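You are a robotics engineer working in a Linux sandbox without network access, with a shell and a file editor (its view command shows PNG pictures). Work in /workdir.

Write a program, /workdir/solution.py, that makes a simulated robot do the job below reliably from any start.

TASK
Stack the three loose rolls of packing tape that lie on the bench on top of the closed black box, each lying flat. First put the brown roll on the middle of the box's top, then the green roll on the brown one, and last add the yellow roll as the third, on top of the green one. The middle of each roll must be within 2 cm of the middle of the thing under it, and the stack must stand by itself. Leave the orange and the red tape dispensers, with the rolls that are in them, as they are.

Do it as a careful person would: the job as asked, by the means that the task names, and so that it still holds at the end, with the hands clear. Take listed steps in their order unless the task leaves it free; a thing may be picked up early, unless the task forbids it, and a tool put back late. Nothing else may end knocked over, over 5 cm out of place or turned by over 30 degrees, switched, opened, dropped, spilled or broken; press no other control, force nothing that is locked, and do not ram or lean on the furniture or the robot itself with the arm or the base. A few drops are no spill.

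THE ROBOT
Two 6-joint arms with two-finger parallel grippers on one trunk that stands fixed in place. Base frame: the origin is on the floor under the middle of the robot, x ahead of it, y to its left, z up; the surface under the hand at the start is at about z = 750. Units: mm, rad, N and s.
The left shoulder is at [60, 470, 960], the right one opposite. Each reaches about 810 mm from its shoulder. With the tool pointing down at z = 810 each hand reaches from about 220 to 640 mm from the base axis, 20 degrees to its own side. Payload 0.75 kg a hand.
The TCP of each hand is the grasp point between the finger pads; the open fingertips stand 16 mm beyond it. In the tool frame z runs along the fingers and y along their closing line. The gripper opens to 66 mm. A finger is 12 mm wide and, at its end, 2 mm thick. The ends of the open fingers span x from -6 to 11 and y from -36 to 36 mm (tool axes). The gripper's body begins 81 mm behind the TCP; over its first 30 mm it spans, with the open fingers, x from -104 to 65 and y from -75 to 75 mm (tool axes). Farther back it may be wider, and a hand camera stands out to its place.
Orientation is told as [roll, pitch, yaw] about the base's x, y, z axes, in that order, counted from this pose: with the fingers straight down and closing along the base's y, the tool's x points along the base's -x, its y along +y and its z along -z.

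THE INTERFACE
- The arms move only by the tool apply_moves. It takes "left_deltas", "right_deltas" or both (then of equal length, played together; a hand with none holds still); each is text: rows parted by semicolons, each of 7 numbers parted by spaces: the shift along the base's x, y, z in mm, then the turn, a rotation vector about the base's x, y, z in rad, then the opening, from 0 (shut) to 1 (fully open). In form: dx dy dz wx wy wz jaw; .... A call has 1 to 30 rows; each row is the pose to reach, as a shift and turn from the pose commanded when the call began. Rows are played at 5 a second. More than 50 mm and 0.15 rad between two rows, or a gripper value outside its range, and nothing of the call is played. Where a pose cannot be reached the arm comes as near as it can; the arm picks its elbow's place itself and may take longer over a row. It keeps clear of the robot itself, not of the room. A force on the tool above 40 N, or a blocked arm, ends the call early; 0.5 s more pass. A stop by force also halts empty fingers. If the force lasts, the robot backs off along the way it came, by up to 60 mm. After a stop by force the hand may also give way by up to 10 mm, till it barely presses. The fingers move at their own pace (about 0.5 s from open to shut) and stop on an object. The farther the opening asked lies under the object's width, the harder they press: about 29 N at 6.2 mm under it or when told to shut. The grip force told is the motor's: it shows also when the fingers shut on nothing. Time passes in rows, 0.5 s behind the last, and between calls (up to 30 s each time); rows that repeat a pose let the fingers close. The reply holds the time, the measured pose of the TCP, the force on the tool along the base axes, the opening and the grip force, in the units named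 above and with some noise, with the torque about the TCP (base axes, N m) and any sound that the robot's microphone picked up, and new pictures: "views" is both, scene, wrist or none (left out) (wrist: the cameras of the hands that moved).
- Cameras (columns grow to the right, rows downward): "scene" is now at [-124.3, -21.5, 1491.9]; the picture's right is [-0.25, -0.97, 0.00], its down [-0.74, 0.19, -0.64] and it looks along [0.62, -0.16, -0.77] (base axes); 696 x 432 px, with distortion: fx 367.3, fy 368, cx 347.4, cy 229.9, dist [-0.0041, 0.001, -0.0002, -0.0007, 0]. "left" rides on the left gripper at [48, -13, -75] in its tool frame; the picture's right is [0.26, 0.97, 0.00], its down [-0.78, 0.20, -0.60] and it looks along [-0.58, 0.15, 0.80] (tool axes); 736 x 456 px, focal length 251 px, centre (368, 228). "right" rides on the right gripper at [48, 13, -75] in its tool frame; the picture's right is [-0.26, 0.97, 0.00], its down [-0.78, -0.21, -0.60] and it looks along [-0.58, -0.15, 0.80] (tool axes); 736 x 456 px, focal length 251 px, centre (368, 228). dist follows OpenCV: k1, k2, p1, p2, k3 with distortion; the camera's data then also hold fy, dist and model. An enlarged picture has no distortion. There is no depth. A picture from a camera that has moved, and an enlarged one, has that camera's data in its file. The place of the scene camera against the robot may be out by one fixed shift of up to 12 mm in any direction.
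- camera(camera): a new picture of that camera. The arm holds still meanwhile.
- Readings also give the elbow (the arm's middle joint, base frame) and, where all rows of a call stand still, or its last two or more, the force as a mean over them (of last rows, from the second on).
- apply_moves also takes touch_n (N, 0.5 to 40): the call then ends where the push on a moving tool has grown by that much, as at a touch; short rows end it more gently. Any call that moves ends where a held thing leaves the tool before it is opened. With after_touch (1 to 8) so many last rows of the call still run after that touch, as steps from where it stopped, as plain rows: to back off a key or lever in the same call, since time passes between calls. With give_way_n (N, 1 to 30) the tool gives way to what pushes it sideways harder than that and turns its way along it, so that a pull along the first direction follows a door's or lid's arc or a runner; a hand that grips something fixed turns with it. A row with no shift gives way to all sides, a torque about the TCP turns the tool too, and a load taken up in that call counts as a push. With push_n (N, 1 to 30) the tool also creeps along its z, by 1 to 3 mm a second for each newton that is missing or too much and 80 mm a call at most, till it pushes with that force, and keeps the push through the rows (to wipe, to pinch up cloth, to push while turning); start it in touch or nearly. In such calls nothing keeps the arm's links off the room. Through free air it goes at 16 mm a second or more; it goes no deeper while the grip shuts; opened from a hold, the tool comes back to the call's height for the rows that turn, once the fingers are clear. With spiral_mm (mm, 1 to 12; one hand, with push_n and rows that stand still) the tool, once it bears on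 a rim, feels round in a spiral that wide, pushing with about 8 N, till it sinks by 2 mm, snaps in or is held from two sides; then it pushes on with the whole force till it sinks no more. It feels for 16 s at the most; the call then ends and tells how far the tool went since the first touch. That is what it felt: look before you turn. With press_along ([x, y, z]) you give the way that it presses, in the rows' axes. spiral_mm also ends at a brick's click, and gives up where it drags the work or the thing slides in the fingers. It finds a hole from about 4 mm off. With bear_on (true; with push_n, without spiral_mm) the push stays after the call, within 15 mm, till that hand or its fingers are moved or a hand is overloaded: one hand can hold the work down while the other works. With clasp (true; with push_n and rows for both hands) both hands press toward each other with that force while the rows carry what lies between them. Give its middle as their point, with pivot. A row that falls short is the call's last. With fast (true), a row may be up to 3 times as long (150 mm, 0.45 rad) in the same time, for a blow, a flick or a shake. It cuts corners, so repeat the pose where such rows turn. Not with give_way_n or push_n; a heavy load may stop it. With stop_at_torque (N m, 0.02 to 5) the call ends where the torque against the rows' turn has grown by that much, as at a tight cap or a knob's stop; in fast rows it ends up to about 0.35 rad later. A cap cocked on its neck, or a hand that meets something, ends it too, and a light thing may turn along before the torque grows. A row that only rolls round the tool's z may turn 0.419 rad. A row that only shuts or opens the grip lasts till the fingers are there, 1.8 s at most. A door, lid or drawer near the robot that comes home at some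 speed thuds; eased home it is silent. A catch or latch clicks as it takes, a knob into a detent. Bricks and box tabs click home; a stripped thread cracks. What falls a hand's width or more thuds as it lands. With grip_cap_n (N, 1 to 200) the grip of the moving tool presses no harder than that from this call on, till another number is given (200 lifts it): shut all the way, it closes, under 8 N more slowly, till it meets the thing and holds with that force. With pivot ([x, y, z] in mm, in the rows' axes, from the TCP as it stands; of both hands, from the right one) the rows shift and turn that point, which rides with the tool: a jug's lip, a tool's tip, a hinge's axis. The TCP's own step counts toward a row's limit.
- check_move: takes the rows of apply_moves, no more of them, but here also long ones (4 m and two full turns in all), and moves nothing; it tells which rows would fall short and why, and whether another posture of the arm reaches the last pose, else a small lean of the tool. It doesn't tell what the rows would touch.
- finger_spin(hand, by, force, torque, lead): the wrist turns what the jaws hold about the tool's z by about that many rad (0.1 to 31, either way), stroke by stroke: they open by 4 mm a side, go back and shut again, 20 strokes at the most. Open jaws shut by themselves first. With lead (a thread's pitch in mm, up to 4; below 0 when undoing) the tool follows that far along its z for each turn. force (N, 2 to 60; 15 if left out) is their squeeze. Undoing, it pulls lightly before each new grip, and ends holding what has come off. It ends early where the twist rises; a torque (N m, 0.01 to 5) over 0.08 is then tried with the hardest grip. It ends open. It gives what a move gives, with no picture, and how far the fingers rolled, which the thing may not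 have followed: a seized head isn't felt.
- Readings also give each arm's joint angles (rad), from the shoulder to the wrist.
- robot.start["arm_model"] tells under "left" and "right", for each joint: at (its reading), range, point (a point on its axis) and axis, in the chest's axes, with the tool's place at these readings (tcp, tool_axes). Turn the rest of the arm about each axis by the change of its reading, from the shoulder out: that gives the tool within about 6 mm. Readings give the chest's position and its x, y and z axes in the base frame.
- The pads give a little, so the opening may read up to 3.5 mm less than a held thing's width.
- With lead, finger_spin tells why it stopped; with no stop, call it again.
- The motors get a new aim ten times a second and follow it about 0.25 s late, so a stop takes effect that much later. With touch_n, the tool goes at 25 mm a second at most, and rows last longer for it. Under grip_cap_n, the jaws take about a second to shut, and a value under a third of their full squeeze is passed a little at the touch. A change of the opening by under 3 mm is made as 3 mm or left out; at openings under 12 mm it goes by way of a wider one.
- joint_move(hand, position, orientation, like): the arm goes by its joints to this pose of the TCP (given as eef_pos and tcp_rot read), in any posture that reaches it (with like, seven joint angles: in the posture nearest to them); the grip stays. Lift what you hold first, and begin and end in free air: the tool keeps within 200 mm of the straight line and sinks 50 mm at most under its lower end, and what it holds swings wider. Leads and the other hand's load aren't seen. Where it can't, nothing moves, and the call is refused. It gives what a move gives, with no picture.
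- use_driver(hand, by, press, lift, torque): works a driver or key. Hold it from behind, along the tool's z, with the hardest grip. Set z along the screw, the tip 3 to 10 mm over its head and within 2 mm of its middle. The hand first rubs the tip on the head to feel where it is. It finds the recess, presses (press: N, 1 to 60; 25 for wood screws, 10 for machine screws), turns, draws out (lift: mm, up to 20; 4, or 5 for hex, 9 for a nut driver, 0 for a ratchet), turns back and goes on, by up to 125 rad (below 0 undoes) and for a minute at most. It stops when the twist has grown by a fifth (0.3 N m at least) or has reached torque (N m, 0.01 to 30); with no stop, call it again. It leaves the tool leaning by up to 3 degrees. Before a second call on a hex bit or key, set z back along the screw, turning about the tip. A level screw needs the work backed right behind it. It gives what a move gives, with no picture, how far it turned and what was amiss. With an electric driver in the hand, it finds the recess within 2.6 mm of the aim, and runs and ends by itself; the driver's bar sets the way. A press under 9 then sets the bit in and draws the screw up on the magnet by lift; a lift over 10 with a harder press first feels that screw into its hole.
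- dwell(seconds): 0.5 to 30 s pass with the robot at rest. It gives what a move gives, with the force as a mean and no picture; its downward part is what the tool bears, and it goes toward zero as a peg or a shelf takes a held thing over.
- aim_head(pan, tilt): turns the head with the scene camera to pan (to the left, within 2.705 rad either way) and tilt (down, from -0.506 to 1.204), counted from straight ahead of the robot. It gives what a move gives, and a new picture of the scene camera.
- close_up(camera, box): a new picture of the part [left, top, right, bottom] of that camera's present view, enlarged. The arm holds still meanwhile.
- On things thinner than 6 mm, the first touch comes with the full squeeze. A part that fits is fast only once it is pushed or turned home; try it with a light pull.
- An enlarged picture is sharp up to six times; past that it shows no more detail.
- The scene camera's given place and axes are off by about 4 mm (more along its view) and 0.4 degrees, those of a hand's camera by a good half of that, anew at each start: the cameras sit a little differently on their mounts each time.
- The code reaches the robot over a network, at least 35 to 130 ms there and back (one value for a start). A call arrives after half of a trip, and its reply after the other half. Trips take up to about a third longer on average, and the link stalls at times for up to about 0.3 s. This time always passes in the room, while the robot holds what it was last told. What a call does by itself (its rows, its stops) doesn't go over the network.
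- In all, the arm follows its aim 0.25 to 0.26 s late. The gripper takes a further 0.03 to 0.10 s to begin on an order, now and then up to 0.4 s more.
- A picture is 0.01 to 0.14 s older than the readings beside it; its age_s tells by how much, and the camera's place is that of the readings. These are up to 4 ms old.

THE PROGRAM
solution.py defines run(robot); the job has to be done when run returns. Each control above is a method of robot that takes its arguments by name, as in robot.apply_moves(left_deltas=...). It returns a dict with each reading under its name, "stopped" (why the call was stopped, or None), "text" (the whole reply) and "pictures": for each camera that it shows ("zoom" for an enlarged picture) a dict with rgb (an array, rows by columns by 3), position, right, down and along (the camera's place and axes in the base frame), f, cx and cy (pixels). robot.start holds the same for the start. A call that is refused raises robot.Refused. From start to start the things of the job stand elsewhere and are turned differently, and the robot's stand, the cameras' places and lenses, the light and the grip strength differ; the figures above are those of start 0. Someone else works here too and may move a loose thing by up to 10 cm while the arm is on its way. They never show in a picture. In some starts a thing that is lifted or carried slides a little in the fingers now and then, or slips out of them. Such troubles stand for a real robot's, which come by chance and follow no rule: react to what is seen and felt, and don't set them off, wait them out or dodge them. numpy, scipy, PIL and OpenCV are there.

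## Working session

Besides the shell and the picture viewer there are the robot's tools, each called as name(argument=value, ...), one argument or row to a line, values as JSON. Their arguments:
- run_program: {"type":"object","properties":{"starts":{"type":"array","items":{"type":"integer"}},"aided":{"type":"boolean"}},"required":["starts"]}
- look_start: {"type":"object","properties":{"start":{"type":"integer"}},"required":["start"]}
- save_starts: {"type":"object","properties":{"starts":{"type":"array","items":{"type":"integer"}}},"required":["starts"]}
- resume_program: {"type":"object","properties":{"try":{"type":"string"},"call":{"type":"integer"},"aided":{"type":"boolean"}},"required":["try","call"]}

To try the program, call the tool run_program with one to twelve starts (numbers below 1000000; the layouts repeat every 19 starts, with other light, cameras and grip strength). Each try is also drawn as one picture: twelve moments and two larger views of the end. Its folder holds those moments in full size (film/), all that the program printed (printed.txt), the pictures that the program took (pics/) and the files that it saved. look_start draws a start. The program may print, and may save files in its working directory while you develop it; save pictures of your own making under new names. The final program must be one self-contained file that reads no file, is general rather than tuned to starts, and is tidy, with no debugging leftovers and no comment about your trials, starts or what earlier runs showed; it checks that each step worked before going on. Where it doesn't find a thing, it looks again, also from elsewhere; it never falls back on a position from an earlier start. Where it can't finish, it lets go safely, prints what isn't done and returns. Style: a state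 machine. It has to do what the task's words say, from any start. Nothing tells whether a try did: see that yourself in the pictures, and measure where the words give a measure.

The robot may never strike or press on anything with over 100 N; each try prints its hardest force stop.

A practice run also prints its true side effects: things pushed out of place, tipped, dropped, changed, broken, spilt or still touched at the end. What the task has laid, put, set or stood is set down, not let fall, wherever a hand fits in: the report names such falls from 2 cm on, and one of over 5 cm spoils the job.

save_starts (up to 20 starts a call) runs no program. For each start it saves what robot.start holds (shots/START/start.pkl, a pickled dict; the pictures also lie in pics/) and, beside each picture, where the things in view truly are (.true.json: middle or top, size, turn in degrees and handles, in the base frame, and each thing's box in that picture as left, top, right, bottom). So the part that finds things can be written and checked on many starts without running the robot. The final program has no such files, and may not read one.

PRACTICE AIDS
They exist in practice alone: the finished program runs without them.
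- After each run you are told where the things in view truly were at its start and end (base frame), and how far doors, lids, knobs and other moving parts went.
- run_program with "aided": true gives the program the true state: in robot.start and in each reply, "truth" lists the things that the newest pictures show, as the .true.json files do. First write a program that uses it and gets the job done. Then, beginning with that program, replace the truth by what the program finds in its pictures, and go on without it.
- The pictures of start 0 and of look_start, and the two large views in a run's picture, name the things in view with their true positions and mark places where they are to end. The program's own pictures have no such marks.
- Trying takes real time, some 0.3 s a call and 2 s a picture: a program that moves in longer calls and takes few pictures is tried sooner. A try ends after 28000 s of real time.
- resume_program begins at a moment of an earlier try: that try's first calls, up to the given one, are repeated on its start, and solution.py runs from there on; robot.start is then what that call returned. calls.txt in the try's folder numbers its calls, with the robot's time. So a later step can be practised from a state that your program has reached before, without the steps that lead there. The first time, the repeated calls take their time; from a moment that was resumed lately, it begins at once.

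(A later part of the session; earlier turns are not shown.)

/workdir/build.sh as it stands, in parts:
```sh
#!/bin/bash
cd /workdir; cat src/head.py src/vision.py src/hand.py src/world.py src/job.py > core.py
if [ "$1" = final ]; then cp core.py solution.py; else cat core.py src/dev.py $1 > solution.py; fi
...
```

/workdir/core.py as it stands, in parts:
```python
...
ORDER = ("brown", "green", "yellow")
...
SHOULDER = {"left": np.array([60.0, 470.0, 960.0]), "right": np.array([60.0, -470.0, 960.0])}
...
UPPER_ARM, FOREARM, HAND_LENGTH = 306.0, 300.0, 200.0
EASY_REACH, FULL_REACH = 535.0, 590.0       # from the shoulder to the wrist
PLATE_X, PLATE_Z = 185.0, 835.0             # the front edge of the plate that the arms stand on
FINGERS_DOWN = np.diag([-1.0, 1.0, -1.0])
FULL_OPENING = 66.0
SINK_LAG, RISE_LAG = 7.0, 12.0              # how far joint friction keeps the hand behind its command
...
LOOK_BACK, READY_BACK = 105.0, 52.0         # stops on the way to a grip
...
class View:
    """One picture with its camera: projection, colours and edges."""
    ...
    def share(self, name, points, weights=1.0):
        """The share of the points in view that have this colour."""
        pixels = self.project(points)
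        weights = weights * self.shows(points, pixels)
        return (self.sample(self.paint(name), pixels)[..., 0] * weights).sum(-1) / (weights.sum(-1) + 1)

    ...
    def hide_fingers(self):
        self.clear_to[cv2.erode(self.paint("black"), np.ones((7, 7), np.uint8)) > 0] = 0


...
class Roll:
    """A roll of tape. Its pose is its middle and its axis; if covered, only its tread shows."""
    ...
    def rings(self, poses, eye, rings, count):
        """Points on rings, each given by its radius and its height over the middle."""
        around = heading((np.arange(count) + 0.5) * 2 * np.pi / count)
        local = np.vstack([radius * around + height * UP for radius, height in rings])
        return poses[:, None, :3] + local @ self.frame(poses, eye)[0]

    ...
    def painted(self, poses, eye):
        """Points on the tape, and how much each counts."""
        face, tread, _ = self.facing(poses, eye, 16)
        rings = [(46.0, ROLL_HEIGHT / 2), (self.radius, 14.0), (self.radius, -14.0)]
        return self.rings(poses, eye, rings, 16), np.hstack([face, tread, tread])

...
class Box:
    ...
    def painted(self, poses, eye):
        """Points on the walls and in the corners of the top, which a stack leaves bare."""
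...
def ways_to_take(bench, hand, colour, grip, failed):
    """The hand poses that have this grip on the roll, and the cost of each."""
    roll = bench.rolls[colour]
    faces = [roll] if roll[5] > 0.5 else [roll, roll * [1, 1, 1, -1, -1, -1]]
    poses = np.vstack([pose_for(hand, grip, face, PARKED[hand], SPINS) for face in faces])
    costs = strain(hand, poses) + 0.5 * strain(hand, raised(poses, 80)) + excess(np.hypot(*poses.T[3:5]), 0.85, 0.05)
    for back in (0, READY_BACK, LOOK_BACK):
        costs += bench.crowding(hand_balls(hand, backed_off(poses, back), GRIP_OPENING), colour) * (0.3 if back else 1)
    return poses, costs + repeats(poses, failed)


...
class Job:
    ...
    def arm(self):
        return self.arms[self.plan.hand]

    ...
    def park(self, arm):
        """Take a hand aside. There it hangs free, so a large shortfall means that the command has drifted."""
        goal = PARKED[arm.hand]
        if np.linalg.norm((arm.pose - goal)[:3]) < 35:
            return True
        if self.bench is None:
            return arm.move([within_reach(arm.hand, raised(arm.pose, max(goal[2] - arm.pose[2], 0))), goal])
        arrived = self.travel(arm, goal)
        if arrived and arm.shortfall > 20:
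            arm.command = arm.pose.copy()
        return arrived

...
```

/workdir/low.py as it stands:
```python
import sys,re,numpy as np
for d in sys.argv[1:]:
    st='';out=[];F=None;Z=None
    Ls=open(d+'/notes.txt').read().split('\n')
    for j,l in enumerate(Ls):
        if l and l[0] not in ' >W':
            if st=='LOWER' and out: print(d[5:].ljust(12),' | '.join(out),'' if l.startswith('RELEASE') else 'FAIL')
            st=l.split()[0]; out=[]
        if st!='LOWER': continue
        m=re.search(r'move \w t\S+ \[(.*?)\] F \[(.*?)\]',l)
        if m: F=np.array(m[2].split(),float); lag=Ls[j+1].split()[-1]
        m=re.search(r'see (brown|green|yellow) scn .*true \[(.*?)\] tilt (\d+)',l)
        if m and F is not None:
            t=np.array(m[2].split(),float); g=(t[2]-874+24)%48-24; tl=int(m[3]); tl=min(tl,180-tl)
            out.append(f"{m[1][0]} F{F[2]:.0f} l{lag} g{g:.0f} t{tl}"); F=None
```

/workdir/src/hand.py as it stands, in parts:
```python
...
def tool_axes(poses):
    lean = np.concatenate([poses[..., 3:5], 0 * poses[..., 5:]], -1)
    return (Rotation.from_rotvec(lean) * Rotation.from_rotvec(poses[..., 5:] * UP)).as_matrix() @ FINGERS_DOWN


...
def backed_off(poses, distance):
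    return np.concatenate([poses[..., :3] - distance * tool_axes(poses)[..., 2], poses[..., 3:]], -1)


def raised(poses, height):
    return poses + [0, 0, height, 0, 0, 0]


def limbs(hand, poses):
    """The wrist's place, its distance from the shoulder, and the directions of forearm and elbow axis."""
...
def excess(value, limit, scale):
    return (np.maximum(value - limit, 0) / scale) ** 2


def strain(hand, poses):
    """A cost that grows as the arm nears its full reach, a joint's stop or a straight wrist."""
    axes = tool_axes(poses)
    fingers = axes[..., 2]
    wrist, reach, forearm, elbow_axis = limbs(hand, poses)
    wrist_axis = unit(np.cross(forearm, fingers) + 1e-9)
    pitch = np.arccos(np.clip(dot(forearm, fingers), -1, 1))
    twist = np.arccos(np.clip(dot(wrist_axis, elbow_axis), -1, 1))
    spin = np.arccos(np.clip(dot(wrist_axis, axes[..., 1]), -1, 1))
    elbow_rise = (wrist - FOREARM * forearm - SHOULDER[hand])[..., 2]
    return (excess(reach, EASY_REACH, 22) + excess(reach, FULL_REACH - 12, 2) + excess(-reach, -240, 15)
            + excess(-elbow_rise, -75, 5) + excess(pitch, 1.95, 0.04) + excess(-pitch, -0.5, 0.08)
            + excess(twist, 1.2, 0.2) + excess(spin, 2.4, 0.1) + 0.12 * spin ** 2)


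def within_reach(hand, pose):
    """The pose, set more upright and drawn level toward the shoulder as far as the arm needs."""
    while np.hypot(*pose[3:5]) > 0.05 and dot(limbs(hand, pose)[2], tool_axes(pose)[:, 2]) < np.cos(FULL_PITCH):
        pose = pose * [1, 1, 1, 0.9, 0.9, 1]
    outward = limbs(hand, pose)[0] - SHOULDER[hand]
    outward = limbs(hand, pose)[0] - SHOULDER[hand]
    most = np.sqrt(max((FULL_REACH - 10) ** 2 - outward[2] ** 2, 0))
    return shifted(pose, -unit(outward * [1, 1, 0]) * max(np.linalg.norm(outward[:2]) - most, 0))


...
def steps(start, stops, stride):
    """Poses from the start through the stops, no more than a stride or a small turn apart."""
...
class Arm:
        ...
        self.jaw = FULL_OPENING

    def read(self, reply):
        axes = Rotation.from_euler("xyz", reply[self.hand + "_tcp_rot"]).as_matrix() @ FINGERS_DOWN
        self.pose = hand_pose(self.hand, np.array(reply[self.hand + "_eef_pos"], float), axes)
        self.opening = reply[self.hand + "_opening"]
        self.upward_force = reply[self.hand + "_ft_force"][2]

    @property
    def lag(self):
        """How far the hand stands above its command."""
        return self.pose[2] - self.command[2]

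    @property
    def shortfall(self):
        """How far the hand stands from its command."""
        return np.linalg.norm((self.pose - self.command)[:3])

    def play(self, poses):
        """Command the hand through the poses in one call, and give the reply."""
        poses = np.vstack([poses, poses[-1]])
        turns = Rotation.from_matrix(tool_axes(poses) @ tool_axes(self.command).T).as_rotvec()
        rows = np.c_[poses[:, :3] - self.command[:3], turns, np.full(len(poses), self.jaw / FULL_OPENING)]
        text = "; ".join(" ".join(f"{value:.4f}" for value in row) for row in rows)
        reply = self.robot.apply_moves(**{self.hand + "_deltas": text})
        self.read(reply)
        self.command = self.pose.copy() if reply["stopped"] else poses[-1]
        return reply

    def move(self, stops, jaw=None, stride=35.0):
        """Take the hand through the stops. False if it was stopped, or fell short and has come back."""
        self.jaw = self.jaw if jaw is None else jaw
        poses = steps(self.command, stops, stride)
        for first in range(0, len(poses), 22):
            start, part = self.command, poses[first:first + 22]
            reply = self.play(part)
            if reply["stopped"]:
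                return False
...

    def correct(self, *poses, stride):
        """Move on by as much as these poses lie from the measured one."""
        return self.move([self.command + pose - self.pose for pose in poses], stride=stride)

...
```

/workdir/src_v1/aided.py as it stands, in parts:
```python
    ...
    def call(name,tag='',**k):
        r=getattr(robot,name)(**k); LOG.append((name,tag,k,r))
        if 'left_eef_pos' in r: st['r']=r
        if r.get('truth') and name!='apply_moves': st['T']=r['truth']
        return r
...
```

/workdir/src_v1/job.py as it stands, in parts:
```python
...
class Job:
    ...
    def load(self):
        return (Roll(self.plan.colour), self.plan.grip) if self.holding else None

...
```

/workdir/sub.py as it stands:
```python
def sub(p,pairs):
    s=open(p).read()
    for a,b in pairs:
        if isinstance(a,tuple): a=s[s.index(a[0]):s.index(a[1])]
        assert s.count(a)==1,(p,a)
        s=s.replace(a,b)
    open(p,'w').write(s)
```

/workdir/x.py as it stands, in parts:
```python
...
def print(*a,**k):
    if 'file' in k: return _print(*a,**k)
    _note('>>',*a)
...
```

```bash
cd /workdir && python3 - <<'E'
from sub import sub
sub('src/hand.py', [
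('''    outward = limbs(hand, pose)[0] - SHOULDER[hand]
    outward = limbs(hand, pose)[0] - SHOULDER[hand]
''','''    outward = limbs(hand, pose)[0] - SHOULDER[hand]
'''),
(('    @property\n    def shortfall','    def correct('),
'''    def play(self, poses):
        """Command the hand through the poses in one call. False if it was stopped or fell short."""
        poses = np.vstack([poses, poses[-1]])
        turns = Rotation.from_matrix(tool_axes(poses) @ tool_axes(self.command).T).as_rotvec()
        rows = np.c_[poses[:, :3] - self.command[:3], turns, np.full(len(poses), self.jaw / FULL_OPENING)]
        text = "; ".join(" ".join(f"{value:.4f}" for value in row) for row in rows)
        reply = self.robot.apply_moves(**{self.hand + "_deltas": text})
        self.read(reply)
        arrived = not reply["stopped"] and "out of reach" not in reply["text"]
        self.command = poses[-1] if arrived else self.pose.copy()
        return arrived

    def move(self, stops, jaw=None, stride=35.0):
        """Take the hand through the stops. False if it did not get to the last."""
        self.jaw = self.jaw if jaw is None else jaw
        poses = steps(self.command, stops, stride)
        return all(self.play(poses[first:first + 22]) for first in range(0, len(poses), 22))

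'''),
])
sub('src/head.py', [
('EASY_REACH, FULL_REACH = 535.0, 590.0       # from the shoulder to the wrist\n',
 'EASY_REACH, FULL_REACH = 535.0, 590.0       # from the shoulder to the wrist\nEASY_PITCH, FULL_PITCH = 1.95, 2.08         # between the forearm and the fingers\n'),
])
sub('src/hand.py', [('excess(pitch, 1.95, 0.04)','excess(pitch, EASY_PITCH, 0.04)')])
sub('src/job.py', [
('''        """Take a hand aside. There it hangs free, so a large shortfall means that the command has drifted."""
''','''        """Take a hand aside. There it hangs free, so a large lag means that its command is reckoned wrongly."""
'''),
('if arrived and arm.shortfall > 20:','if arrived and abs(arm.lag) > RISE_LAG:'),
])
sub('src/world.py', [
('''    costs = strain(hand, poses) + 0.5 * strain(hand, raised(poses, 80)) + excess(np.hypot(*poses.T[3:5]), 0.85, 0.05)
''','''    costs = strain(hand, poses) + excess(np.hypot(*poses.T[3:5]), 0.85, 0.05)
    costs += 0.5 * np.maximum(strain(hand, raised(poses, 80)), strain(hand, backed_off(poses, LOOK_BACK - 25)))
'''),
])
E
./build.sh && python3 -m pyflakes core.py; awk 'length>120{print FILENAME": "FNR}' core.py; grep -n "shortfall" core.py
```

```text
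python3.13: No module named pyflakes
```

run_program(
  starts=[0,1,2,3,4,5,6,7,8,9],
  aided=true,
)

```text
start 0: the program ran to its end; ended at 106 s after 72 calls; force stops 0; side effects: none; picture: runs/021_start0/film.png
truly, at the start (base frame, mm): tape roll middle [340.0, 90.0, 774.0], turned -90.0 degrees; tape box middle [307.0, -114.0, 800.0], turned 27.0 degrees; tape roll middle [330.0, -280.0, 774.0], turned -90.0 degrees; tape roll middle [530.0, -250.0, 774.0], turned -90.0 degrees; tape dispenser middle [390.0, -448.0, 783.0], turned -60.0 degrees; tape dispenser middle [716.0, -430.0, 783.0], turned -2.0 degrees; green tape roll middle [348.0, -445.0, 784.0], turned to -0.0 degrees (shut 0.0, open 360.0); anti-slip strip pack middle [242.0, -465.0, 757.0], turned -88.0 degrees; used tape strip middle [642.0, 46.0, 768.0], its own corners [[663.0, -79.0, 750.0], [658.0, 172.0, 791.0], [620.0, 171.0, 777.0], [625.0, -80.0, 750.0]], 100% lying open; shoe box middle [412.0, -657.0, 790.0], turned -90.0 degrees; stretch film roll middle [475.0, -669.0, 776.0], turned -120.0 degrees; yellow tape roll middle [692.0, -462.0, 784.0], turned to -0.0 degrees (shut 0.0, open 360.0)
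truly, at the end (base frame, mm): tape roll middle [307.0, -112.0, 874.0], turned -74.0 degrees; tape box middle [307.0, -114.0, 800.0], turned 27.0 degrees; tape roll middle [308.0, -113.0, 922.0], turned -65.0 degrees; tape roll middle [307.0, -115.0, 970.0], turned -67.0 degrees; tape dispenser middle [390.0, -448.0, 783.0], turned -60.0 degrees; tape dispenser middle [716.0, -430.0, 783.0], turned -2.0 degrees; green tape roll middle [348.0, -445.0, 784.0], turned to -0.0 degrees (shut 0.0, open 360.0); anti-slip strip pack middle [242.0, -465.0, 757.0], turned -88.0 degrees; shoe box middle [412.0, -657.0, 790.0], turned -90.0 degrees; stretch film roll middle [475.0, -669.0, 776.0], turned -120.0 degrees
truly, parts that move: green tape roll turns from 0 (shut) to 360 (open) degrees: -0 at the start, -0 to -0 on the way, -0 at the end; yellow tape roll turns from 0 (shut) to 360 (open) degrees: -0 at the start, -0 to -0 on the way, -0 at the end; tare key slides from 0 (shut) to 3 (open) mm: -0 at the start, -0 to -0 on the way, -0 at the end; scale power key slides from 0 (shut) to 3 (open) mm: -0 at the start, -0 to -0 on the way, -0 at the end; printer power key slides from 0 (shut) to 3 (open) mm: -0 at the start, -0 to -0 on the way, -0 at the end
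taking the brown roll with the right hand
taking the green roll with the right hand
taking the yellow roll with the right hand
done; off the middle by brown 2 mm, green 2 mm, yellow 3 mm

start 1: the program ran to its end; ended at 100 s after 72 calls; force stops 0; side effects: none; picture: runs/021_start1/film.png
truly, at the start (base frame, mm): tape roll middle [340.0, 140.0, 774.0], turned -90.0 degrees; tape box middle [315.0, -56.0, 800.0], turned 158.0 degrees; tape roll middle [330.0, -230.0, 774.0], turned -90.0 degrees; tape roll middle [530.0, -200.0, 774.0], turned -90.0 degrees; tape dispenser middle [376.0, -377.0, 783.0], turned 89.0 degrees; tape dispenser middle [631.0, -374.0, 783.0], turned -63.0 degrees; green tape roll middle [410.0, -401.0, 784.0], turned to -0.0 degrees (shut 0.0, open 360.0); used tape strip middle [643.0, 96.0, 768.0], its own corners [[663.0, -29.0, 750.0], [658.0, 222.0, 791.0], [620.0, 221.0, 777.0], [625.0, -30.0, 750.0]], 100% lying open; anti-slip strip pack middle [242.0, -415.0, 757.0], turned -89.0 degrees; yellow tape roll middle [592.0, -367.0, 784.0], turned to -0.0 degrees (shut 0.0, open 360.0)
truly, at the end (base frame, mm): tape roll middle [314.0, -57.0, 874.0], turned -75.0 degrees; tape box middle [315.0, -56.0, 800.0], turned 158.0 degrees; tape roll middle [316.0, -57.0, 922.0], turned -93.0 degrees; tape roll middle [318.0, -58.0, 970.0], turned -63.0 degrees; tape dispenser middle [376.0, -377.0, 783.0], turned 89.0 degrees; tape dispenser middle [631.0, -374.0, 783.0], turned -63.0 degrees; green tape roll middle [410.0, -401.0, 784.0], turned to -0.0 degrees (shut 0.0, open 360.0); anti-slip strip pack middle [242.0, -415.0, 757.0], turned -89.0 degrees; shoe box middle [412.0, -607.0, 790.0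], turned -90.0 degrees; stretch film roll middle [475.0, -619.0, 776.0], turned -120.0 degrees; yellow tape roll middle [592.0, -367.0, 784.0], turned to -0.0 degrees (shut 0.0, open 360.0)
truly, parts that move: green tape roll turns from 0 (shut) to 360 (open) degrees: -0 at the start, -0 to -0 on the way, -0 at the end; yellow tape roll turns from 0 (shut) to 360 (open) degrees: -0 at the start, -0 to -0 on the way, -0 at the end; tare key slides from 0 (shut) to 3 (open) mm: -0 at the start, -0 to -0 on the way, -0 at the end; scale power key slides from 0 (shut) to 3 (open) mm: -0 at the start, -0 to -0 on the way, -0 at the end; printer power key slides from 0 (shut) to 3 (open) mm: -0 at the start, -0 to -0 on the way, -0 at the end
taking the brown roll with the left hand
taking the green roll with the right hand
taking the yellow roll with the right hand
done; off the middle by brown 1 mm, green 2 mm, yellow 2 mm

start 2: the program ran to its end; ended at 107 s after 74 calls; force stops 0; side effects: none; picture: runs/021_start2/film.png
truly, at the start (base frame, mm): tape roll middle [340.0, 190.0, 774.0], turned -90.0 degrees; tape box middle [319.0, -17.0, 800.0], turned -72.0 degrees; tape roll middle [330.0, -180.0, 774.0], turned -90.0 degrees; tape roll middle [530.0, -150.0, 774.0], turned -90.0 degrees; tape dispenser middle [374.0, -348.0, 783.0], turned -100.0 degrees; tape dispenser middle [651.0, -331.0, 783.0], turned 9.0 degrees; green tape roll middle [344.0, -319.0, 784.0], turned to -0.0 degrees (shut 0.0, open 360.0); used tape strip middle [643.0, 146.0, 768.0], its own corners [[663.0, 21.0, 750.0], [658.0, 272.0, 791.0], [620.0, 271.0, 777.0], [625.0, 20.0, 750.0]], 100% lying open; anti-slip strip pack middle [242.0, -365.0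, 757.0], turned -89.0 degrees
truly, at the end (base frame, mm): tape roll middle [318.0, -17.0, 874.0], turned -40.0 degrees; tape box middle [319.0, -17.0, 800.0], turned -72.0 degrees; tape roll middle [320.0, -16.0, 922.0], turned -79.0 degrees; tape roll middle [320.0, -17.0, 970.0], turned -96.0 degrees; tape dispenser middle [374.0, -348.0, 783.0], turned -100.0 degrees; tape dispenser middle [651.0, -331.0, 783.0], turned 9.0 degrees; green tape roll middle [344.0, -319.0, 784.0], turned to -0.0 degrees (shut 0.0, open 360.0); shoe box middle [412.0, -557.0, 790.0], turned -90.0 degrees; anti-slip strip pack middle [242.0, -365.0, 757.0], turned -89.0 degrees; stretch film roll middle [475.0, -569.0, 776.0], turned -120.0 degrees; yellow tape roll middle [633.0, -367.0, 784.0], turned to -0.0 degrees (shut 0.0, open 360.0)
truly, parts that move: green tape roll turns from 0 (shut) to 360 (open) degrees: -0 at the start, -0 to -0 on the way, -0 at the end; yellow tape roll turns from 0 (shut) to 360 (open) degrees: -0 at the start, -0 to -0 on the way, -0 at the end; tare key slides from 0 (shut) to 3 (open) mm: -0 at the start, -0 to -0 on the way, -0 at the end; scale power key slides from 0 (shut) to 3 (open) mm: -0 at the start, -0 to -0 on the way, -0 at the end; printer power key slides from 0 (shut) to 3 (open) mm: -0 at the start, -0 to -0 on the way, -0 at the end
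taking the brown roll with the left hand
taking the green roll with the right hand
taking the yellow roll with the right hand
done; off the middle by brown 2 mm, green 1 mm, yellow 1 mm

start 3: the program ran to its end; ended at 110 s after 74 calls; force stops 0; side effects: none; picture: runs/021_start3/film.png
truly, at the start (base frame, mm): tape roll middle [390.0, 140.0, 774.0], turned -90.0 degrees; tape box middle [355.0, -65.0, 800.0], turned -137.0 degrees; tape roll middle [380.0, -230.0, 774.0], turned -90.0 degrees; tape roll middle [580.0, -200.0, 774.0], turned -90.0 degrees; tape dispenser middle [478.0, -413.0, 783.0], turned -4.0 degrees; tape dispenser middle [744.0, -512.0, 783.0], turned -26.0 degrees; anti-slip strip pack middle [292.0, -415.0, 757.0], turned -89.0 degrees; green tape roll middle [452.0, -445.0, 784.0], turned to -0.0 degrees (shut 0.0, open 360.0); used tape strip middle [693.0, 96.0, 768.0], its own corners [[713.0, -29.0, 750.0], [708.0, 222.0, 791.0], [670.0, 221.0, 777.0], [675.0, -30.0, 750.0]], 100% lying open
truly, at the end (base frame, mm): tape roll middle [355.0, -66.0, 874.0], turned -67.0 degrees; tape box middle [355.0, -65.0, 800.0], turned -137.0 degrees; tape roll middle [357.0, -66.0, 922.0], turned -96.0 degrees; tape roll middle [360.0, -66.0, 970.0], turned -40.0 degrees; tape dispenser middle [478.0, -413.0, 783.0], turned -4.0 degrees; tape dispenser middle [744.0, -512.0, 783.0], turned -26.0 degrees; anti-slip strip pack middle [292.0, -415.0, 757.0], turned -89.0 degrees; green tape roll middle [452.0, -445.0, 784.0], turned to -0.0 degrees (shut 0.0, open 360.0); shoe box middle [462.0, -607.0, 790.0], turned -90.0 degrees; stretch film roll middle [525.0, -619.0, 776.0], turned -120.0 degrees
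truly, parts that move: green tape roll turns from 0 (shut) to 360 (open) degrees: -0 at the start, -0 to -0 on the way, -0 at the end; yellow tape roll turns from 0 (shut) to 360 (open) degrees: -0 at the start, -0 to -0 on the way, -0 at the end; tare key slides from 0 (shut) to 3 (open) mm: -0 at the start, -0 to -0 on the way, -0 at the end; scale power key slides from 0 (shut) to 3 (open) mm: -0 at the start, -0 to -0 on the way, -0 at the end; printer power key slides from 0 (shut) to 3 (open) mm: -0 at the start, -0 to -0 on the way, -0 at the end
taking the brown roll with the left hand
taking the green roll with the right hand
taking the yellow roll with the right hand
done; off the middle by brown 1 mm, green 1 mm, yellow 4 mm

start 4: the program ran to its end; ended at 103 s after 74 calls; force stops 0; side effects: none; picture: runs/021_start4/film.png
truly, at the start (base frame, mm): tape roll middle [340.0, 190.0, 774.0], turned -90.0 degrees; tape box middle [346.0, -18.0, 800.0], turned -165.0 degrees; tape roll middle [330.0, -180.0, 774.0], turned -90.0 degrees; tape roll middle [530.0, -150.0, 774.0], turned -90.0 degrees; tape dispenser middle [365.0, -369.0, 783.0], turned -90.0 degrees; tape dispenser middle [678.0, -418.0, 783.0], turned 93.0 degrees; used tape strip middle [642.0, 146.0, 768.0], its own corners [[663.0, 21.0, 750.0], [658.0, 272.0, 791.0], [620.0, 271.0, 777.0], [625.0, 20.0, 750.0]], 100% lying open; green tape roll middle [330.0, -346.0, 784.0], turned to -0.0 degrees (shut 0.0, open 360.0); anti-slip strip pack middle [242.0, -365.0, 757.0], turned -88.0 degrees
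truly, at the end (base frame, mm): tape roll middle [348.0, -19.0, 874.0], turned -81.0 degrees; tape box middle [346.0, -18.0, 800.0], turned -165.0 degrees; tape roll middle [348.0, -20.0, 922.0], turned -95.0 degrees; tape roll middle [350.0, -21.0, 970.0], turned -96.0 degrees; tape dispenser middle [365.0, -369.0, 783.0], turned -90.0 degrees; tape dispenser middle [678.0, -418.0, 783.0], turned 93.0 degrees; green tape roll middle [330.0, -346.0, 784.0], turned to -0.0 degrees (shut 0.0, open 360.0); shoe box middle [412.0, -557.0, 790.0], turned -90.0 degrees; anti-slip strip pack middle [242.0, -365.0, 757.0], turned -88.0 degrees; stretch film roll middle [475.0, -569.0, 776.0], turned -120.0 degrees
truly, parts that move: green tape roll turns from 0 (shut) to 360 (open) degrees: -0 at the start, -0 to -0 on the way, -0 at the end; yellow tape roll turns from 0 (shut) to 360 (open) degrees: -0 at the start, -0 to -0 on the way, -0 at the end; tare key slides from 0 (shut) to 3 (open) mm: -0 at the start, -0 to -0 on the way, -0 at the end; scale power key slides from 0 (shut) to 3 (open) mm: -0 at the start, -0 to -0 on the way, -0 at the end; printer power key slides from 0 (shut) to 3 (open) mm: -0 at the start, -0 to -0 on the way, -0 at the end
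taking the brown roll with the left hand
taking the green roll with the right hand
taking the yellow roll with the right hand
done; off the middle by brown 1 mm, green 1 mm, yellow 3 mm

start 5: the program ran to its end; ended at 107 s after 72 calls; force stops 0; side effects: none; picture: runs/021_start5/film.png
truly, at the start (base frame, mm): tape roll middle [340.0, 140.0, 774.0], turned -90.0 degrees; tape box middle [297.0, -76.0, 800.0], turned 161.0 degrees; tape roll middle [330.0, -230.0, 774.0], turned -90.0 degrees; tape roll middle [530.0, -200.0, 774.0], turned -90.0 degrees; tape dispenser middle [383.0, -415.0, 783.0], turned -96.0 degrees; tape dispenser middle [699.0, -453.0, 783.0], turned -16.0 degrees; green tape roll middle [351.0, -388.0, 784.0], turned to -0.0 degrees (shut 0.0, open 360.0); anti-slip strip pack middle [242.0, -415.0, 757.0], turned -88.0 degrees; yellow tape roll middle [668.0, -478.0, 784.0], turned to -0.0 degrees (shut 0.0, open 360.0)
truly, at the end (base frame, mm): tape roll middle [294.0, -77.0, 874.0], turned -56.0 degrees; tape box middle [297.0, -76.0, 800.0], turned 161.0 degrees; tape roll middle [295.0, -77.0, 922.0], turned -70.0 degrees; tape roll middle [294.0, -78.0, 970.0], turned -67.0 degrees; tape dispenser middle [383.0, -415.0, 783.0], turned -96.0 degrees; tape dispenser middle [699.0, -453.0, 783.0], turned -16.0 degrees; green tape roll middle [351.0, -388.0, 784.0], turned to -0.0 degrees (shut 0.0, open 360.0); anti-slip strip pack middle [242.0, -415.0, 757.0], turned -88.0 degrees; shoe box middle [412.0, -607.0, 790.0], turned -90.0 degrees; stretch film roll middle [475.0, -619.0, 776.0], turned -120.0 degrees
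truly, parts that move: green tape roll turns from 0 (shut) to 360 (open) degrees: -0 at the start, -0 to -0 on the way, -0 at the end; yellow tape roll turns from 0 (shut) to 360 (open) degrees: -0 at the start, -0 to -0 on the way, -0 at the end; tare key slides from 0 (shut) to 3 (open) mm: -0 at the start, -0 to -0 on the way, -0 at the end; scale power key slides from 0 (shut) to 3 (open) mm: -0 at the start, -0 to -0 on the way, -0 at the end; printer power key slides from 0 (shut) to 3 (open) mm: -0 at the start, -0 to -0 on the way, -0 at the end
taking the brown roll with the left hand
taking the green roll with the right hand
taking the yellow roll with the right hand
done; off the middle by brown 4 mm, green 1 mm, yellow 1 mm

start 6: the program ran to its end; ended at 106 s after 76 calls; force stops 0; side effects: none; picture: runs/021_start6/film.png
truly, at the start (base frame, mm): tape roll middle [340.0, 190.0, 774.0], turned -90.0 degrees; tape box middle [318.0, -19.0, 800.0], turned -93.0 degrees; tape roll middle [330.0, -180.0, 774.0], turned -90.0 degrees; tape roll middle [530.0, -150.0, 774.0], turned -90.0 degrees; tape dispenser middle [368.0, -339.0, 783.0], turned 4.0 degrees; tape dispenser middle [671.0, -430.0, 783.0], turned -68.0 degrees; green tape roll middle [347.0, -375.0, 784.0], turned to -0.0 degrees (shut 0.0, open 360.0); anti-slip strip pack middle [242.0, -365.0, 757.0], turned -88.0 degrees; used tape strip middle [642.0, 146.0, 768.0], its own corners [[663.0, 21.0, 750.0], [658.0, 272.0, 791.0], [620.0, 271.0, 777.0], [625.0, 20.0, 750.0]], 100% lying open
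truly, at the end (base frame, mm): tape roll middle [317.0, -20.0, 874.0], turned -93.0 degrees; tape box middle [318.0, -19.0, 800.0], turned -93.0 degrees; tape roll middle [320.0, -19.0, 922.0], turned -61.0 degrees; tape roll middle [319.0, -19.0, 970.0], turned -81.0 degrees; tape dispenser middle [368.0, -339.0, 783.0], turned 4.0 degrees; tape dispenser middle [671.0, -430.0, 783.0], turned -68.0 degrees; green tape roll middle [347.0, -375.0, 784.0], turned to -0.0 degrees (shut 0.0, open 360.0); shoe box middle [412.0, -557.0, 790.0], turned -90.0 degrees; anti-slip strip pack middle [242.0, -365.0, 757.0], turned -88.0 degrees; stretch film roll middle [475.0, -569.0, 776.0], turned -120.0 degrees; yellow tape roll middle [632.0, -420.0, 784.0], turned to -0.0 degrees (shut 0.0, open 360.0)
truly, parts that move: green tape roll turns from 0 (shut) to 360 (open) degrees: -0 at the start, -0 to -0 on the way, -0 at the end; yellow tape roll turns from 0 (shut) to 360 (open) degrees: -0 at the start, -0 to -0 on the way, -0 at the end; tare key slides from 0 (shut) to 3 (open) mm: -0 at the start, -0 to -0 on the way, -0 at the end; scale power key slides from 0 (shut) to 3 (open) mm: -0 at the start, -0 to -0 on the way, -0 at the end; printer power key slides from 0 (shut) to 3 (open) mm: -0 at the start, -0 to -0 on the way, -0 at the end
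taking the brown roll with the left hand
taking the green roll with the right hand
taking the yellow roll with the right hand
done; off the middle by brown 3 mm, green 3 mm, yellow 1 mm

start 7: the program ran to its end; ended at 116 s after 80 calls; force stops 0; side effects: none; picture: runs/021_start7/film.png
truly, at the start (base frame, mm): tape roll middle [340.0, 190.0, 774.0], turned -90.0 degrees; tape box middle [320.0, -24.0, 800.0], turned -19.0 degrees; tape roll middle [330.0, -180.0, 774.0], turned -90.0 degrees; tape roll middle [530.0, -150.0, 774.0], turned -90.0 degrees; tape dispenser middle [365.0, -369.0, 783.0], turned -90.0 degrees; tape dispenser middle [703.0, -424.0, 783.0], turned -171.0 degrees; used tape strip middle [642.0, 146.0, 768.0], its own corners [[663.0, 21.0, 750.0], [658.0, 272.0, 791.0], [620.0, 271.0, 777.0], [625.0, 20.0, 750.0]], 100% lying open; green tape roll middle [330.0, -346.0, 784.0], turned to -0.0 degrees (shut 0.0, open 360.0); anti-slip strip pack middle [242.0, -365.0, 757.0], turned -88.0 degrees
truly, at the end (base frame, mm): tape roll middle [320.0, -23.0, 874.0], turned -73.0 degrees; tape box middle [320.0, -24.0, 800.0], turned -19.0 degrees; tape roll middle [320.0, -23.0, 922.0], turned -118.0 degrees; tape roll middle [321.0, -23.0, 970.0], turned -42.0 degrees; tape dispenser middle [365.0, -369.0, 783.0], turned -90.0 degrees; tape dispenser middle [703.0, -424.0, 783.0], turned -171.0 degrees; green tape roll middle [330.0, -346.0, 784.0], turned to -0.0 degrees (shut 0.0, open 360.0); shoe box middle [412.0, -557.0, 790.0], turned -90.0 degrees; anti-slip strip pack middle [242.0, -365.0, 757.0], turned -88.0 degrees; stretch film roll middle [475.0, -569.0, 776.0], turned -120.0 degrees
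truly, parts that move: green tape roll turns from 0 (shut) to 360 (open) degrees: -0 at the start, -0 to -0 on the way, -0 at the end; yellow tape roll turns from 0 (shut) to 360 (open) degrees: -0 at the start, -0 to -0 on the way, -0 at the end; tare key slides from 0 (shut) to 3 (open) mm: -0 at the start, -0 to -0 on the way, -0 at the end; scale power key slides from 0 (shut) to 3 (open) mm: -0 at the start, -0 to -0 on the way, -0 at the end; printer power key slides from 0 (shut) to 3 (open) mm: -0 at the start, -0 to -0 on the way, -0 at the end
taking the brown roll with the left hand
taking the green roll with the right hand
taking the yellow roll with the right hand
the fingers did not get hold of the yellow roll
taking the yellow roll with the right hand
done; off the middle by brown 2 mm, green 2 mm, yellow 1 mm

start 8: the program ran to its end; ended at 106 s after 78 calls; force stops 0; side effects: none; picture: runs/021_start8/film.png
truly, at the start (base frame, mm): tape roll middle [340.0, 90.0, 774.0], turned -90.0 degrees; tape box middle [345.0, -119.0, 800.0], turned -128.0 degrees; tape roll middle [330.0, -280.0, 774.0], turned -90.0 degrees; tape roll middle [530.0, -250.0, 774.0], turned -90.0 degrees; tape dispenser middle [365.0, -469.0, 783.0], turned -90.0 degrees; tape dispenser middle [673.0, -513.0, 783.0], turned 16.0 degrees; green tape roll middle [330.0, -446.0, 784.0], turned to -0.0 degrees (shut 0.0, open 360.0); used tape strip middle [642.0, 46.0, 768.0], its own corners [[663.0, -79.0, 750.0], [658.0, 172.0, 791.0], [620.0, 171.0, 777.0], [625.0, -80.0, 750.0]], 100% lying open; anti-slip strip pack middle [242.0, -465.0, 757.0], turned -88.0 degrees
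truly, at the end (base frame, mm): tape roll middle [347.0, -119.0, 874.0], turned -87.0 degrees; tape box middle [345.0, -119.0, 800.0], turned -128.0 degrees; tape roll middle [346.0, -119.0, 922.0], turned -62.0 degrees; tape roll middle [346.0, -119.0, 970.0], turned -59.0 degrees; tape dispenser middle [365.0, -469.0, 783.0], turned -90.0 degrees; tape dispenser middle [673.0, -513.0, 783.0], turned 16.0 degrees; green tape roll middle [330.0, -446.0, 784.0], turned to -0.0 degrees (shut 0.0, open 360.0); anti-slip strip pack middle [242.0, -465.0, 757.0], turned -88.0 degrees; shoe box middle [412.0, -657.0, 790.0], turned -90.0 degrees; stretch film roll middle [475.0, -669.0, 776.0], turned -120.0 degrees
truly, parts that move: green tape roll turns from 0 (shut) to 360 (open) degrees: -0 at the start, -0 to -0 on the way, -0 at the end; yellow tape roll turns from 0 (shut) to 360 (open) degrees: -0 at the start, -0 to -0 on the way, -0 at the end; scale power key slides from 0 (shut) to 3 (open) mm: -0 at the start, -0 to -0 on the way, -0 at the end; tare key slides from 0 (shut) to 3 (open) mm: -0 at the start, -0 to -0 on the way, -0 at the end
taking the brown roll with the right hand
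taking the green roll with the right hand
taking the yellow roll with the right hand
done; off the middle by brown 2 mm, green 2 mm, yellow 1 mm

start 9: the program ran to its end; ended at 100 s after 72 calls; force stops 0; side effects: none; picture: runs/021_start9/film.png
truly, at the start (base frame, mm): tape roll middle [340.0, 90.0, 774.0], turned -90.0 degrees; tape box middle [342.0, -119.0, 800.0], turned -54.0 degrees; tape roll middle [330.0, -280.0, 774.0], turned -90.0 degrees; tape roll middle [530.0, -250.0, 774.0], turned -90.0 degrees; tape dispenser middle [372.0, -476.0, 783.0], turned -80.0 degrees; tape dispenser middle [668.0, -420.0, 783.0], turned 54.0 degrees; green tape roll middle [334.0, -459.0, 784.0], turned to -0.0 degrees (shut 0.0, open 360.0); anti-slip strip pack middle [242.0, -465.0, 757.0], turned -89.0 degrees; yellow tape roll middle [680.0, -458.0, 784.0], turned to -0.0 degrees (shut 0.0, open 360.0); shoe box middle [412.0, -657.0, 790.0], turned -90.0 degrees; stretch film roll middle [475.0, -669.0, 776.0], turned -120.0 degrees
truly, at the end (base frame, mm): tape roll middle [342.0, -121.0, 874.0], turned -101.0 degrees; tape box middle [342.0, -119.0, 800.0], turned -54.0 degrees; tape roll middle [341.0, -123.0, 922.0], turned -79.0 degrees; tape roll middle [343.0, -122.0, 970.0], turned -67.0 degrees; tape dispenser middle [372.0, -476.0, 783.0], turned -80.0 degrees; tape dispenser middle [668.0, -420.0, 783.0], turned 54.0 degrees; green tape roll middle [334.0, -459.0, 784.0], turned to -0.0 degrees (shut 0.0, open 360.0); anti-slip strip pack middle [242.0, -465.0, 757.0], turned -89.0 degrees; shoe box middle [412.0, -657.0, 790.0], turned -90.0 degrees; stretch film roll middle [475.0, -669.0, 776.0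], turned -120.0 degrees
truly, parts that move: green tape roll turns from 0 (shut) to 360 (open) degrees: -0 at the start, -0 to -0 on the way, -0 at the end; yellow tape roll turns from 0 (shut) to 360 (open) degrees: -0 at the start, -0 to -0 on the way, -0 at the end; tare key slides from 0 (shut) to 3 (open) mm: -0 at the start, -0 to -0 on the way, -0 at the end; scale power key slides from 0 (shut) to 3 (open) mm: -0 at the start, -0 to -0 on the way, -0 at the end; printer power key slides from 0 (shut) to 3 (open) mm: -0 at the start, -0 to -0 on the way, -0 at the end
taking the brown roll with the right hand
taking the green roll with the right hand
taking the yellow roll with the right hand
done; off the middle by brown 1 mm, green 2 mm, yellow 2 mm
```

```bash
cd /workdir && python3 low.py runs/021_*; grep -n "APPROACH" runs/021_start7/notes.txt | cut -c1-150; awk '/^APPROACH/{n++} n==3' runs/021_start7/notes.txt | sed 's/  */ /g' | cut -c1-220 | head -30; grep -c "out of reach" runs/021_*/notes.txt
```

```text
021_start0   b F-1 l-2 g2 t1 | b F3 l1 g0 t0 
021_start0   g F4 l2 g15 t1 | g F5 l2 g3 t1 
021_start0   y F1 l-14 g5 t1 
021_start1   b F4 l7 g4 t0 | b F4 l8 g0 t0 
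021_start1   g F4 l2 g9 t1 | g F-2 l-0 g1 t0 
021_start1   y F2 l-15 g12 t1 | y F2 l-10 g9 t1 | y F0 l-8 g5 t1 
021_start2   b F4 l5 g11 t1 | b F1 l6 g0 t0 
021_start2   g F6 l3 g17 t1 | g F4 l3 g5 t0 
021_start2   y F2 l-13 g11 t1 | y F2 l-11 g6 t0 
021_start3   b F4 l5 g12 t1 | b F11 l5 g-1 t0 
021_start3   g F2 l2 g12 t0 | g F6 l3 g6 t1 
021_start3   y F-1 l-5 g21 t2 | y F6 l2 g17 t2 | y F6 l4 g5 t1 
021_start4   b F4 l5 g12 t1 | b F2 l3 g1 t1 | b F2 l7 g-1 t0 
021_start4   g F4 l1 g11 t1 | g F2 l1 g3 t1 
021_start4   y F2 l-17 g8 t1 | y F2 l-16 g4 t1 
021_start5   b F4 l1 g10 t1 | b F7 l3 g0 t0 
021_start5   g F4 l4 g12 t0 | g F5 l4 g3 t0 
021_start5   y F-0 l-12 g11 t0 | y F2 l-11 g5 t0 
021_start6   b F6 l4 g9 t0 | b F7 l5 g0 t0 
021_start6   g F1 l-11 g8 t1 | g F1 l-8 g5 t0 
021_start6   y F3 l-13 g16 t0 | y F1 l-10 g7 t0 | y F2 l-10 g4 t0 
021_start7   b F5 l7 g11 t0 | b F12 l6 g-1 t0 
021_start7   g F4 l2 g10 t1 | g F4 l3 g3 t1 
021_start7   y F1 l-16 g4 t1 
021_start8   b F6 l3 g10 t1 | b F12 l6 g0 t1 
021_start8   g F5 l1 g11 t0 | g F6 l2 g3 t1 
021_start8   y F3 l-12 g13 t1 | y F4 l-9 g6 t1 | y F-3 l-7 g5 t1 
021_start9   b F4 l2 g2 t0 
021_start9   g F-2 l-14 g2 t1 
021_start9   y F2 l-14 g11 t0 | y F2 l-9 g6 t1 | y F2 l-7 g5 t1 
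13:APPROACH left cost 2.7 grip [  3.42 -44.75   4.34  -0.21   0.    -0.98] pick [379.15 216.75 783.86  -0.16  -0.13  -0.87]
62:APPROACH right cost 2.5 grip [ 2.5  45.75  4.   -0.    0.   -1.  ] pick [ 365.18 -212.44  781.14    0.      0.01    0.7 ]
107:APPROACH right cost 2.7 grip [ 3.42 44.7   4.34 -0.21  0.   -0.98] pick [ 550.99 -190.12  781.77    0.07   -0.19    0.35]
132:APPROACH right cost 2.8 grip [ 3.42 44.7   4.34 -0.21  0.   -0.98] pick [ 528.23 -193.43  781.75   -0.03   -0.2    -0.18]
APPROACH right cost 2.7 grip [ 3.42 44.7 4.34 -0.21 0. -0.98] pick [ 550.99 -190.12 781.77 0.07 -0.19 0.35]
 52 move r t76.1 [ 531. -200. 881.] F [4. 3. 6.] o 43.9 
 lag (4) 3
 53 see yellow cam [ 525.5 -144.1 776.9] [-0.02 -0.02] d9 s0.74 err [-4.5 5.9 2.9] true [ 530. -150. 774.] tilt 0
 54 move r t77.9 [ 532. -191. 832.] F [4. 2. 6.] o 43.9 
 lag (5) 3
 55 see yellow cam [ 524.9 -145.4 776.3] [-0.01 -0.02] d2 s0.68 err [-5.1 4.6 2.3] true [ 530. -150. 774.] tilt 0
TAKE
 56 move r t80.5 [ 536. -188. 778.] F [-16. -9. 4.] o 43.9 
 lag (8) 0
 57 see yellow cam [ 524.2 -146.8 776.1] [-0.02 -0.02] d2 s0.52 NOTRIGHT err [-5.8 3.2 2.1] true [ 530. -150. 774.] tilt 0
 58 move r t82.0 [ 536. -188. 778.] F [-13. -8. 4.] o 43.9 
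 lag (8) 0
 59 move r t83.5 [ 520. -196. 831.] F [14. 8. -7.] o 43.9 
 lag (18) -17
CLEAR_VIEW
 60 move r t87.5 [ 300. -461. 1056.] F [12. 1. 6.] o 43.9 
 lag (4) 3
SURVEY
 62 see black scn [324.6 -23.7 852.4] [1.24] d1 s0.57 err [4.6 0.3 2.4] true [320. -24. 850.] tilt 0
 62 see yellow scn [ 351.9 -108.9 966.9] [ 0.04 -0.01] d18 s0.27 LOW err [ 31.9 -85.9 44.9] true [320. -23. 922.] tilt 0
 62 see green scn [323.6 -22.6 926. ] [ 0.01 -0. ] d2 s0.80 err [3.6 0.4 4. ] true [320. -23. 922.] tilt 0
 62 see brown* scn [321.9 -22.7 877.9] [-0. 0.] d2 s0.51 err [1.9 0.3 3.9] true [320. -23. 874.] tilt 0
 63 see yellow scn [ 533.6 -149. 776.9] [ 0.01 -0. ] d2 s0.74 err [3.6 1. 2.9] true [ 530. -150. 774.] tilt 0
CHOOSE
runs/021_start0/notes.txt:0
runs/021_start1/notes.txt:0
runs/021_start2/notes.txt:0
runs/021_start3/notes.txt:0
runs/021_start4/notes.txt:0
runs/021_start5/notes.txt:0
runs/021_start6/notes.txt:0
runs/021_start7/notes.txt:0
runs/021_start8/notes.txt:0
runs/021_start9/notes.txt:0
```

```bash
cd /workdir && cat > lr.py <<'E'
import sys,re,pickle,numpy as np,core
from core import *
rows=[]
for d in sys.argv[1:]:
    st,L=pickle.load(open(d+'/log.pkl','rb'))
    for l in open(d+'/notes.txt'):
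        m=re.match(r'\s+(\d+) see (brown|green|yellow) (cam|scn) \[(.*?)\] \[(.*?)\] d\d+ s(\S+)',l)
        if not m or 'LOW' in l: continue
        n,s,k,r=L[int(m[1])-1]
        if 'pictures' not in r or not r['pictures']: continue
        pic=list(r['pictures'].values())[0]
        v=View(pic)
        if m[3]=='cam': v.hide_fingers()
        else: continue
        a=np.array(m[5].split(),float); pose=np.r_[np.array(m[4].split(),float),a,np.sqrt(max(1-a@a,0))]
        sh=Roll(m[2])
        points,weights=sh.painted(pose[None],v.position)
        shares={c:v.share(c,points,weights)[0] for c in ORDER}
        hub=v.share('hub',sh.rings(pose[None],v.position,[(33.0,24)],32))[0]
        beside=sh.rings(pose[None],v.position,product(sh.radius+np.array([15,25]),(-12,0,12)),2)[0]
        b=[v.share(m[2],beside[i::2]) for i in (0,1)]
        rows.append((d[5:],m[1],s,m[2],round(shares[m[2]],2),round(max(x for c,x in shares.items() if c!=m[2]),2),round(hub,2),np.round(b,2),'NOTRIGHT' in l))
rows.sort(key=lambda r:r[4]-max(r[5],.15,2*min(r[7])))
for r in rows[:14]: print(*r)
print(len(rows)); rows.sort(key=lambda r:-r[6])
for r in rows[:5]: print(*r)
E
python3 lr.py runs/021_*; ls runs/021_start7/pics | sed -n 1,80p | tr '\n' ' '
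```

```text
021_start7 57 take yellow 0.53 0.0 0.0 [0.29 0.5 ] True
021_start7 14 take brown 0.65 0.0 0.0 [0.5  0.29] False
021_start4 14 take brown 0.72 0.0 0.0 [0.5  0.29] False
021_start6 14 take brown 0.76 0.0 0.0 [0.5  0.29] False
021_start8 18 take brown 0.34 0.0 0.0 [0.1 0. ] False
021_start6 37 take green 0.43 0.0 0.0 [0.29 0.  ] False
021_start8 12 approach brown 0.43 0.0 0.0 [0. 0.] False
021_start7 37 take green 0.45 0.0 0.0 [0.14 0.  ] False
021_start4 41 take green 0.46 0.0 0.0 [0. 0.] False
021_start0 37 take green 0.47 0.0 0.0 [0.43 0.  ] False
021_start8 16 take brown 0.47 0.0 0.0 [0.09 0.  ] False
021_start8 14 approach brown 0.48 0.0 0.0 [0. 0.] False
021_start0 12 approach brown 0.5 0.0 0.0 [0. 0.] False
021_start0 10 approach brown 0.52 0.0 0.0 [0. 0.] False
98
021_start7 57 take yellow 0.53 0.0 0.0 [0.29 0.5 ] True
021_start7 14 take brown 0.65 0.0 0.0 [0.5  0.29] False
021_start4 14 take brown 0.72 0.0 0.0 [0.5  0.29] False
021_start6 14 take brown 0.76 0.0 0.0 [0.5  0.29] False
021_start8 18 take brown 0.34 0.0 0.0 [0.1 0. ] False
000_left.json 000_left.png 000_right.json 000_right.png 000_scene.json 000_scene.png 004_scene.json 004_scene.png 005_zoom.json 005_zoom.png 006_zoom.json 006_zoom.png 007_zoom.json 007_zoom.png 008_zoom.json 008_zoom.png 009_zoom.json 009_zoom.png 012_left.json 012_left.png 014_left.json 014_left.png 016_left.json 016_left.png 022_zoom.json 022_zoom.png 024_zoom.json 024_zoom.png 026_zoom.json 026_zoom.png 029_zoom.json 029_zoom.png 034_zoom.json 034_zoom.png 035_zoom.json 035_zoom.png 036_zoom.json 036_zoom.png 037_zoom.json 037_zoom.png 040_right.json 040_right.png 042_right.json 042_right.png 044_right.json 044_right.png 049_zoom.json 049_zoom.png 052_zoom.json 052_zoom.png 054_zoom.json 054_zoom.png 059_zoom.json 059_zoom.png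 060_zoom.json 060_zoom.png 061_zoom.json 061_zoom.png 064_right.json 064_right.png 067_right.json 067_right.png 069_right.json 069_right.png 074_zoom.json 074_zoom.png 075_zoom.json 075_zoom.png 076_zoom.json 076_zoom.png 079_right.json 079_right.png 082_right.json 082_right.png 084_right.json 084_right.png 089_zoom.json 089_zoom.png 092_zoom.json 092_zoom.png 
```

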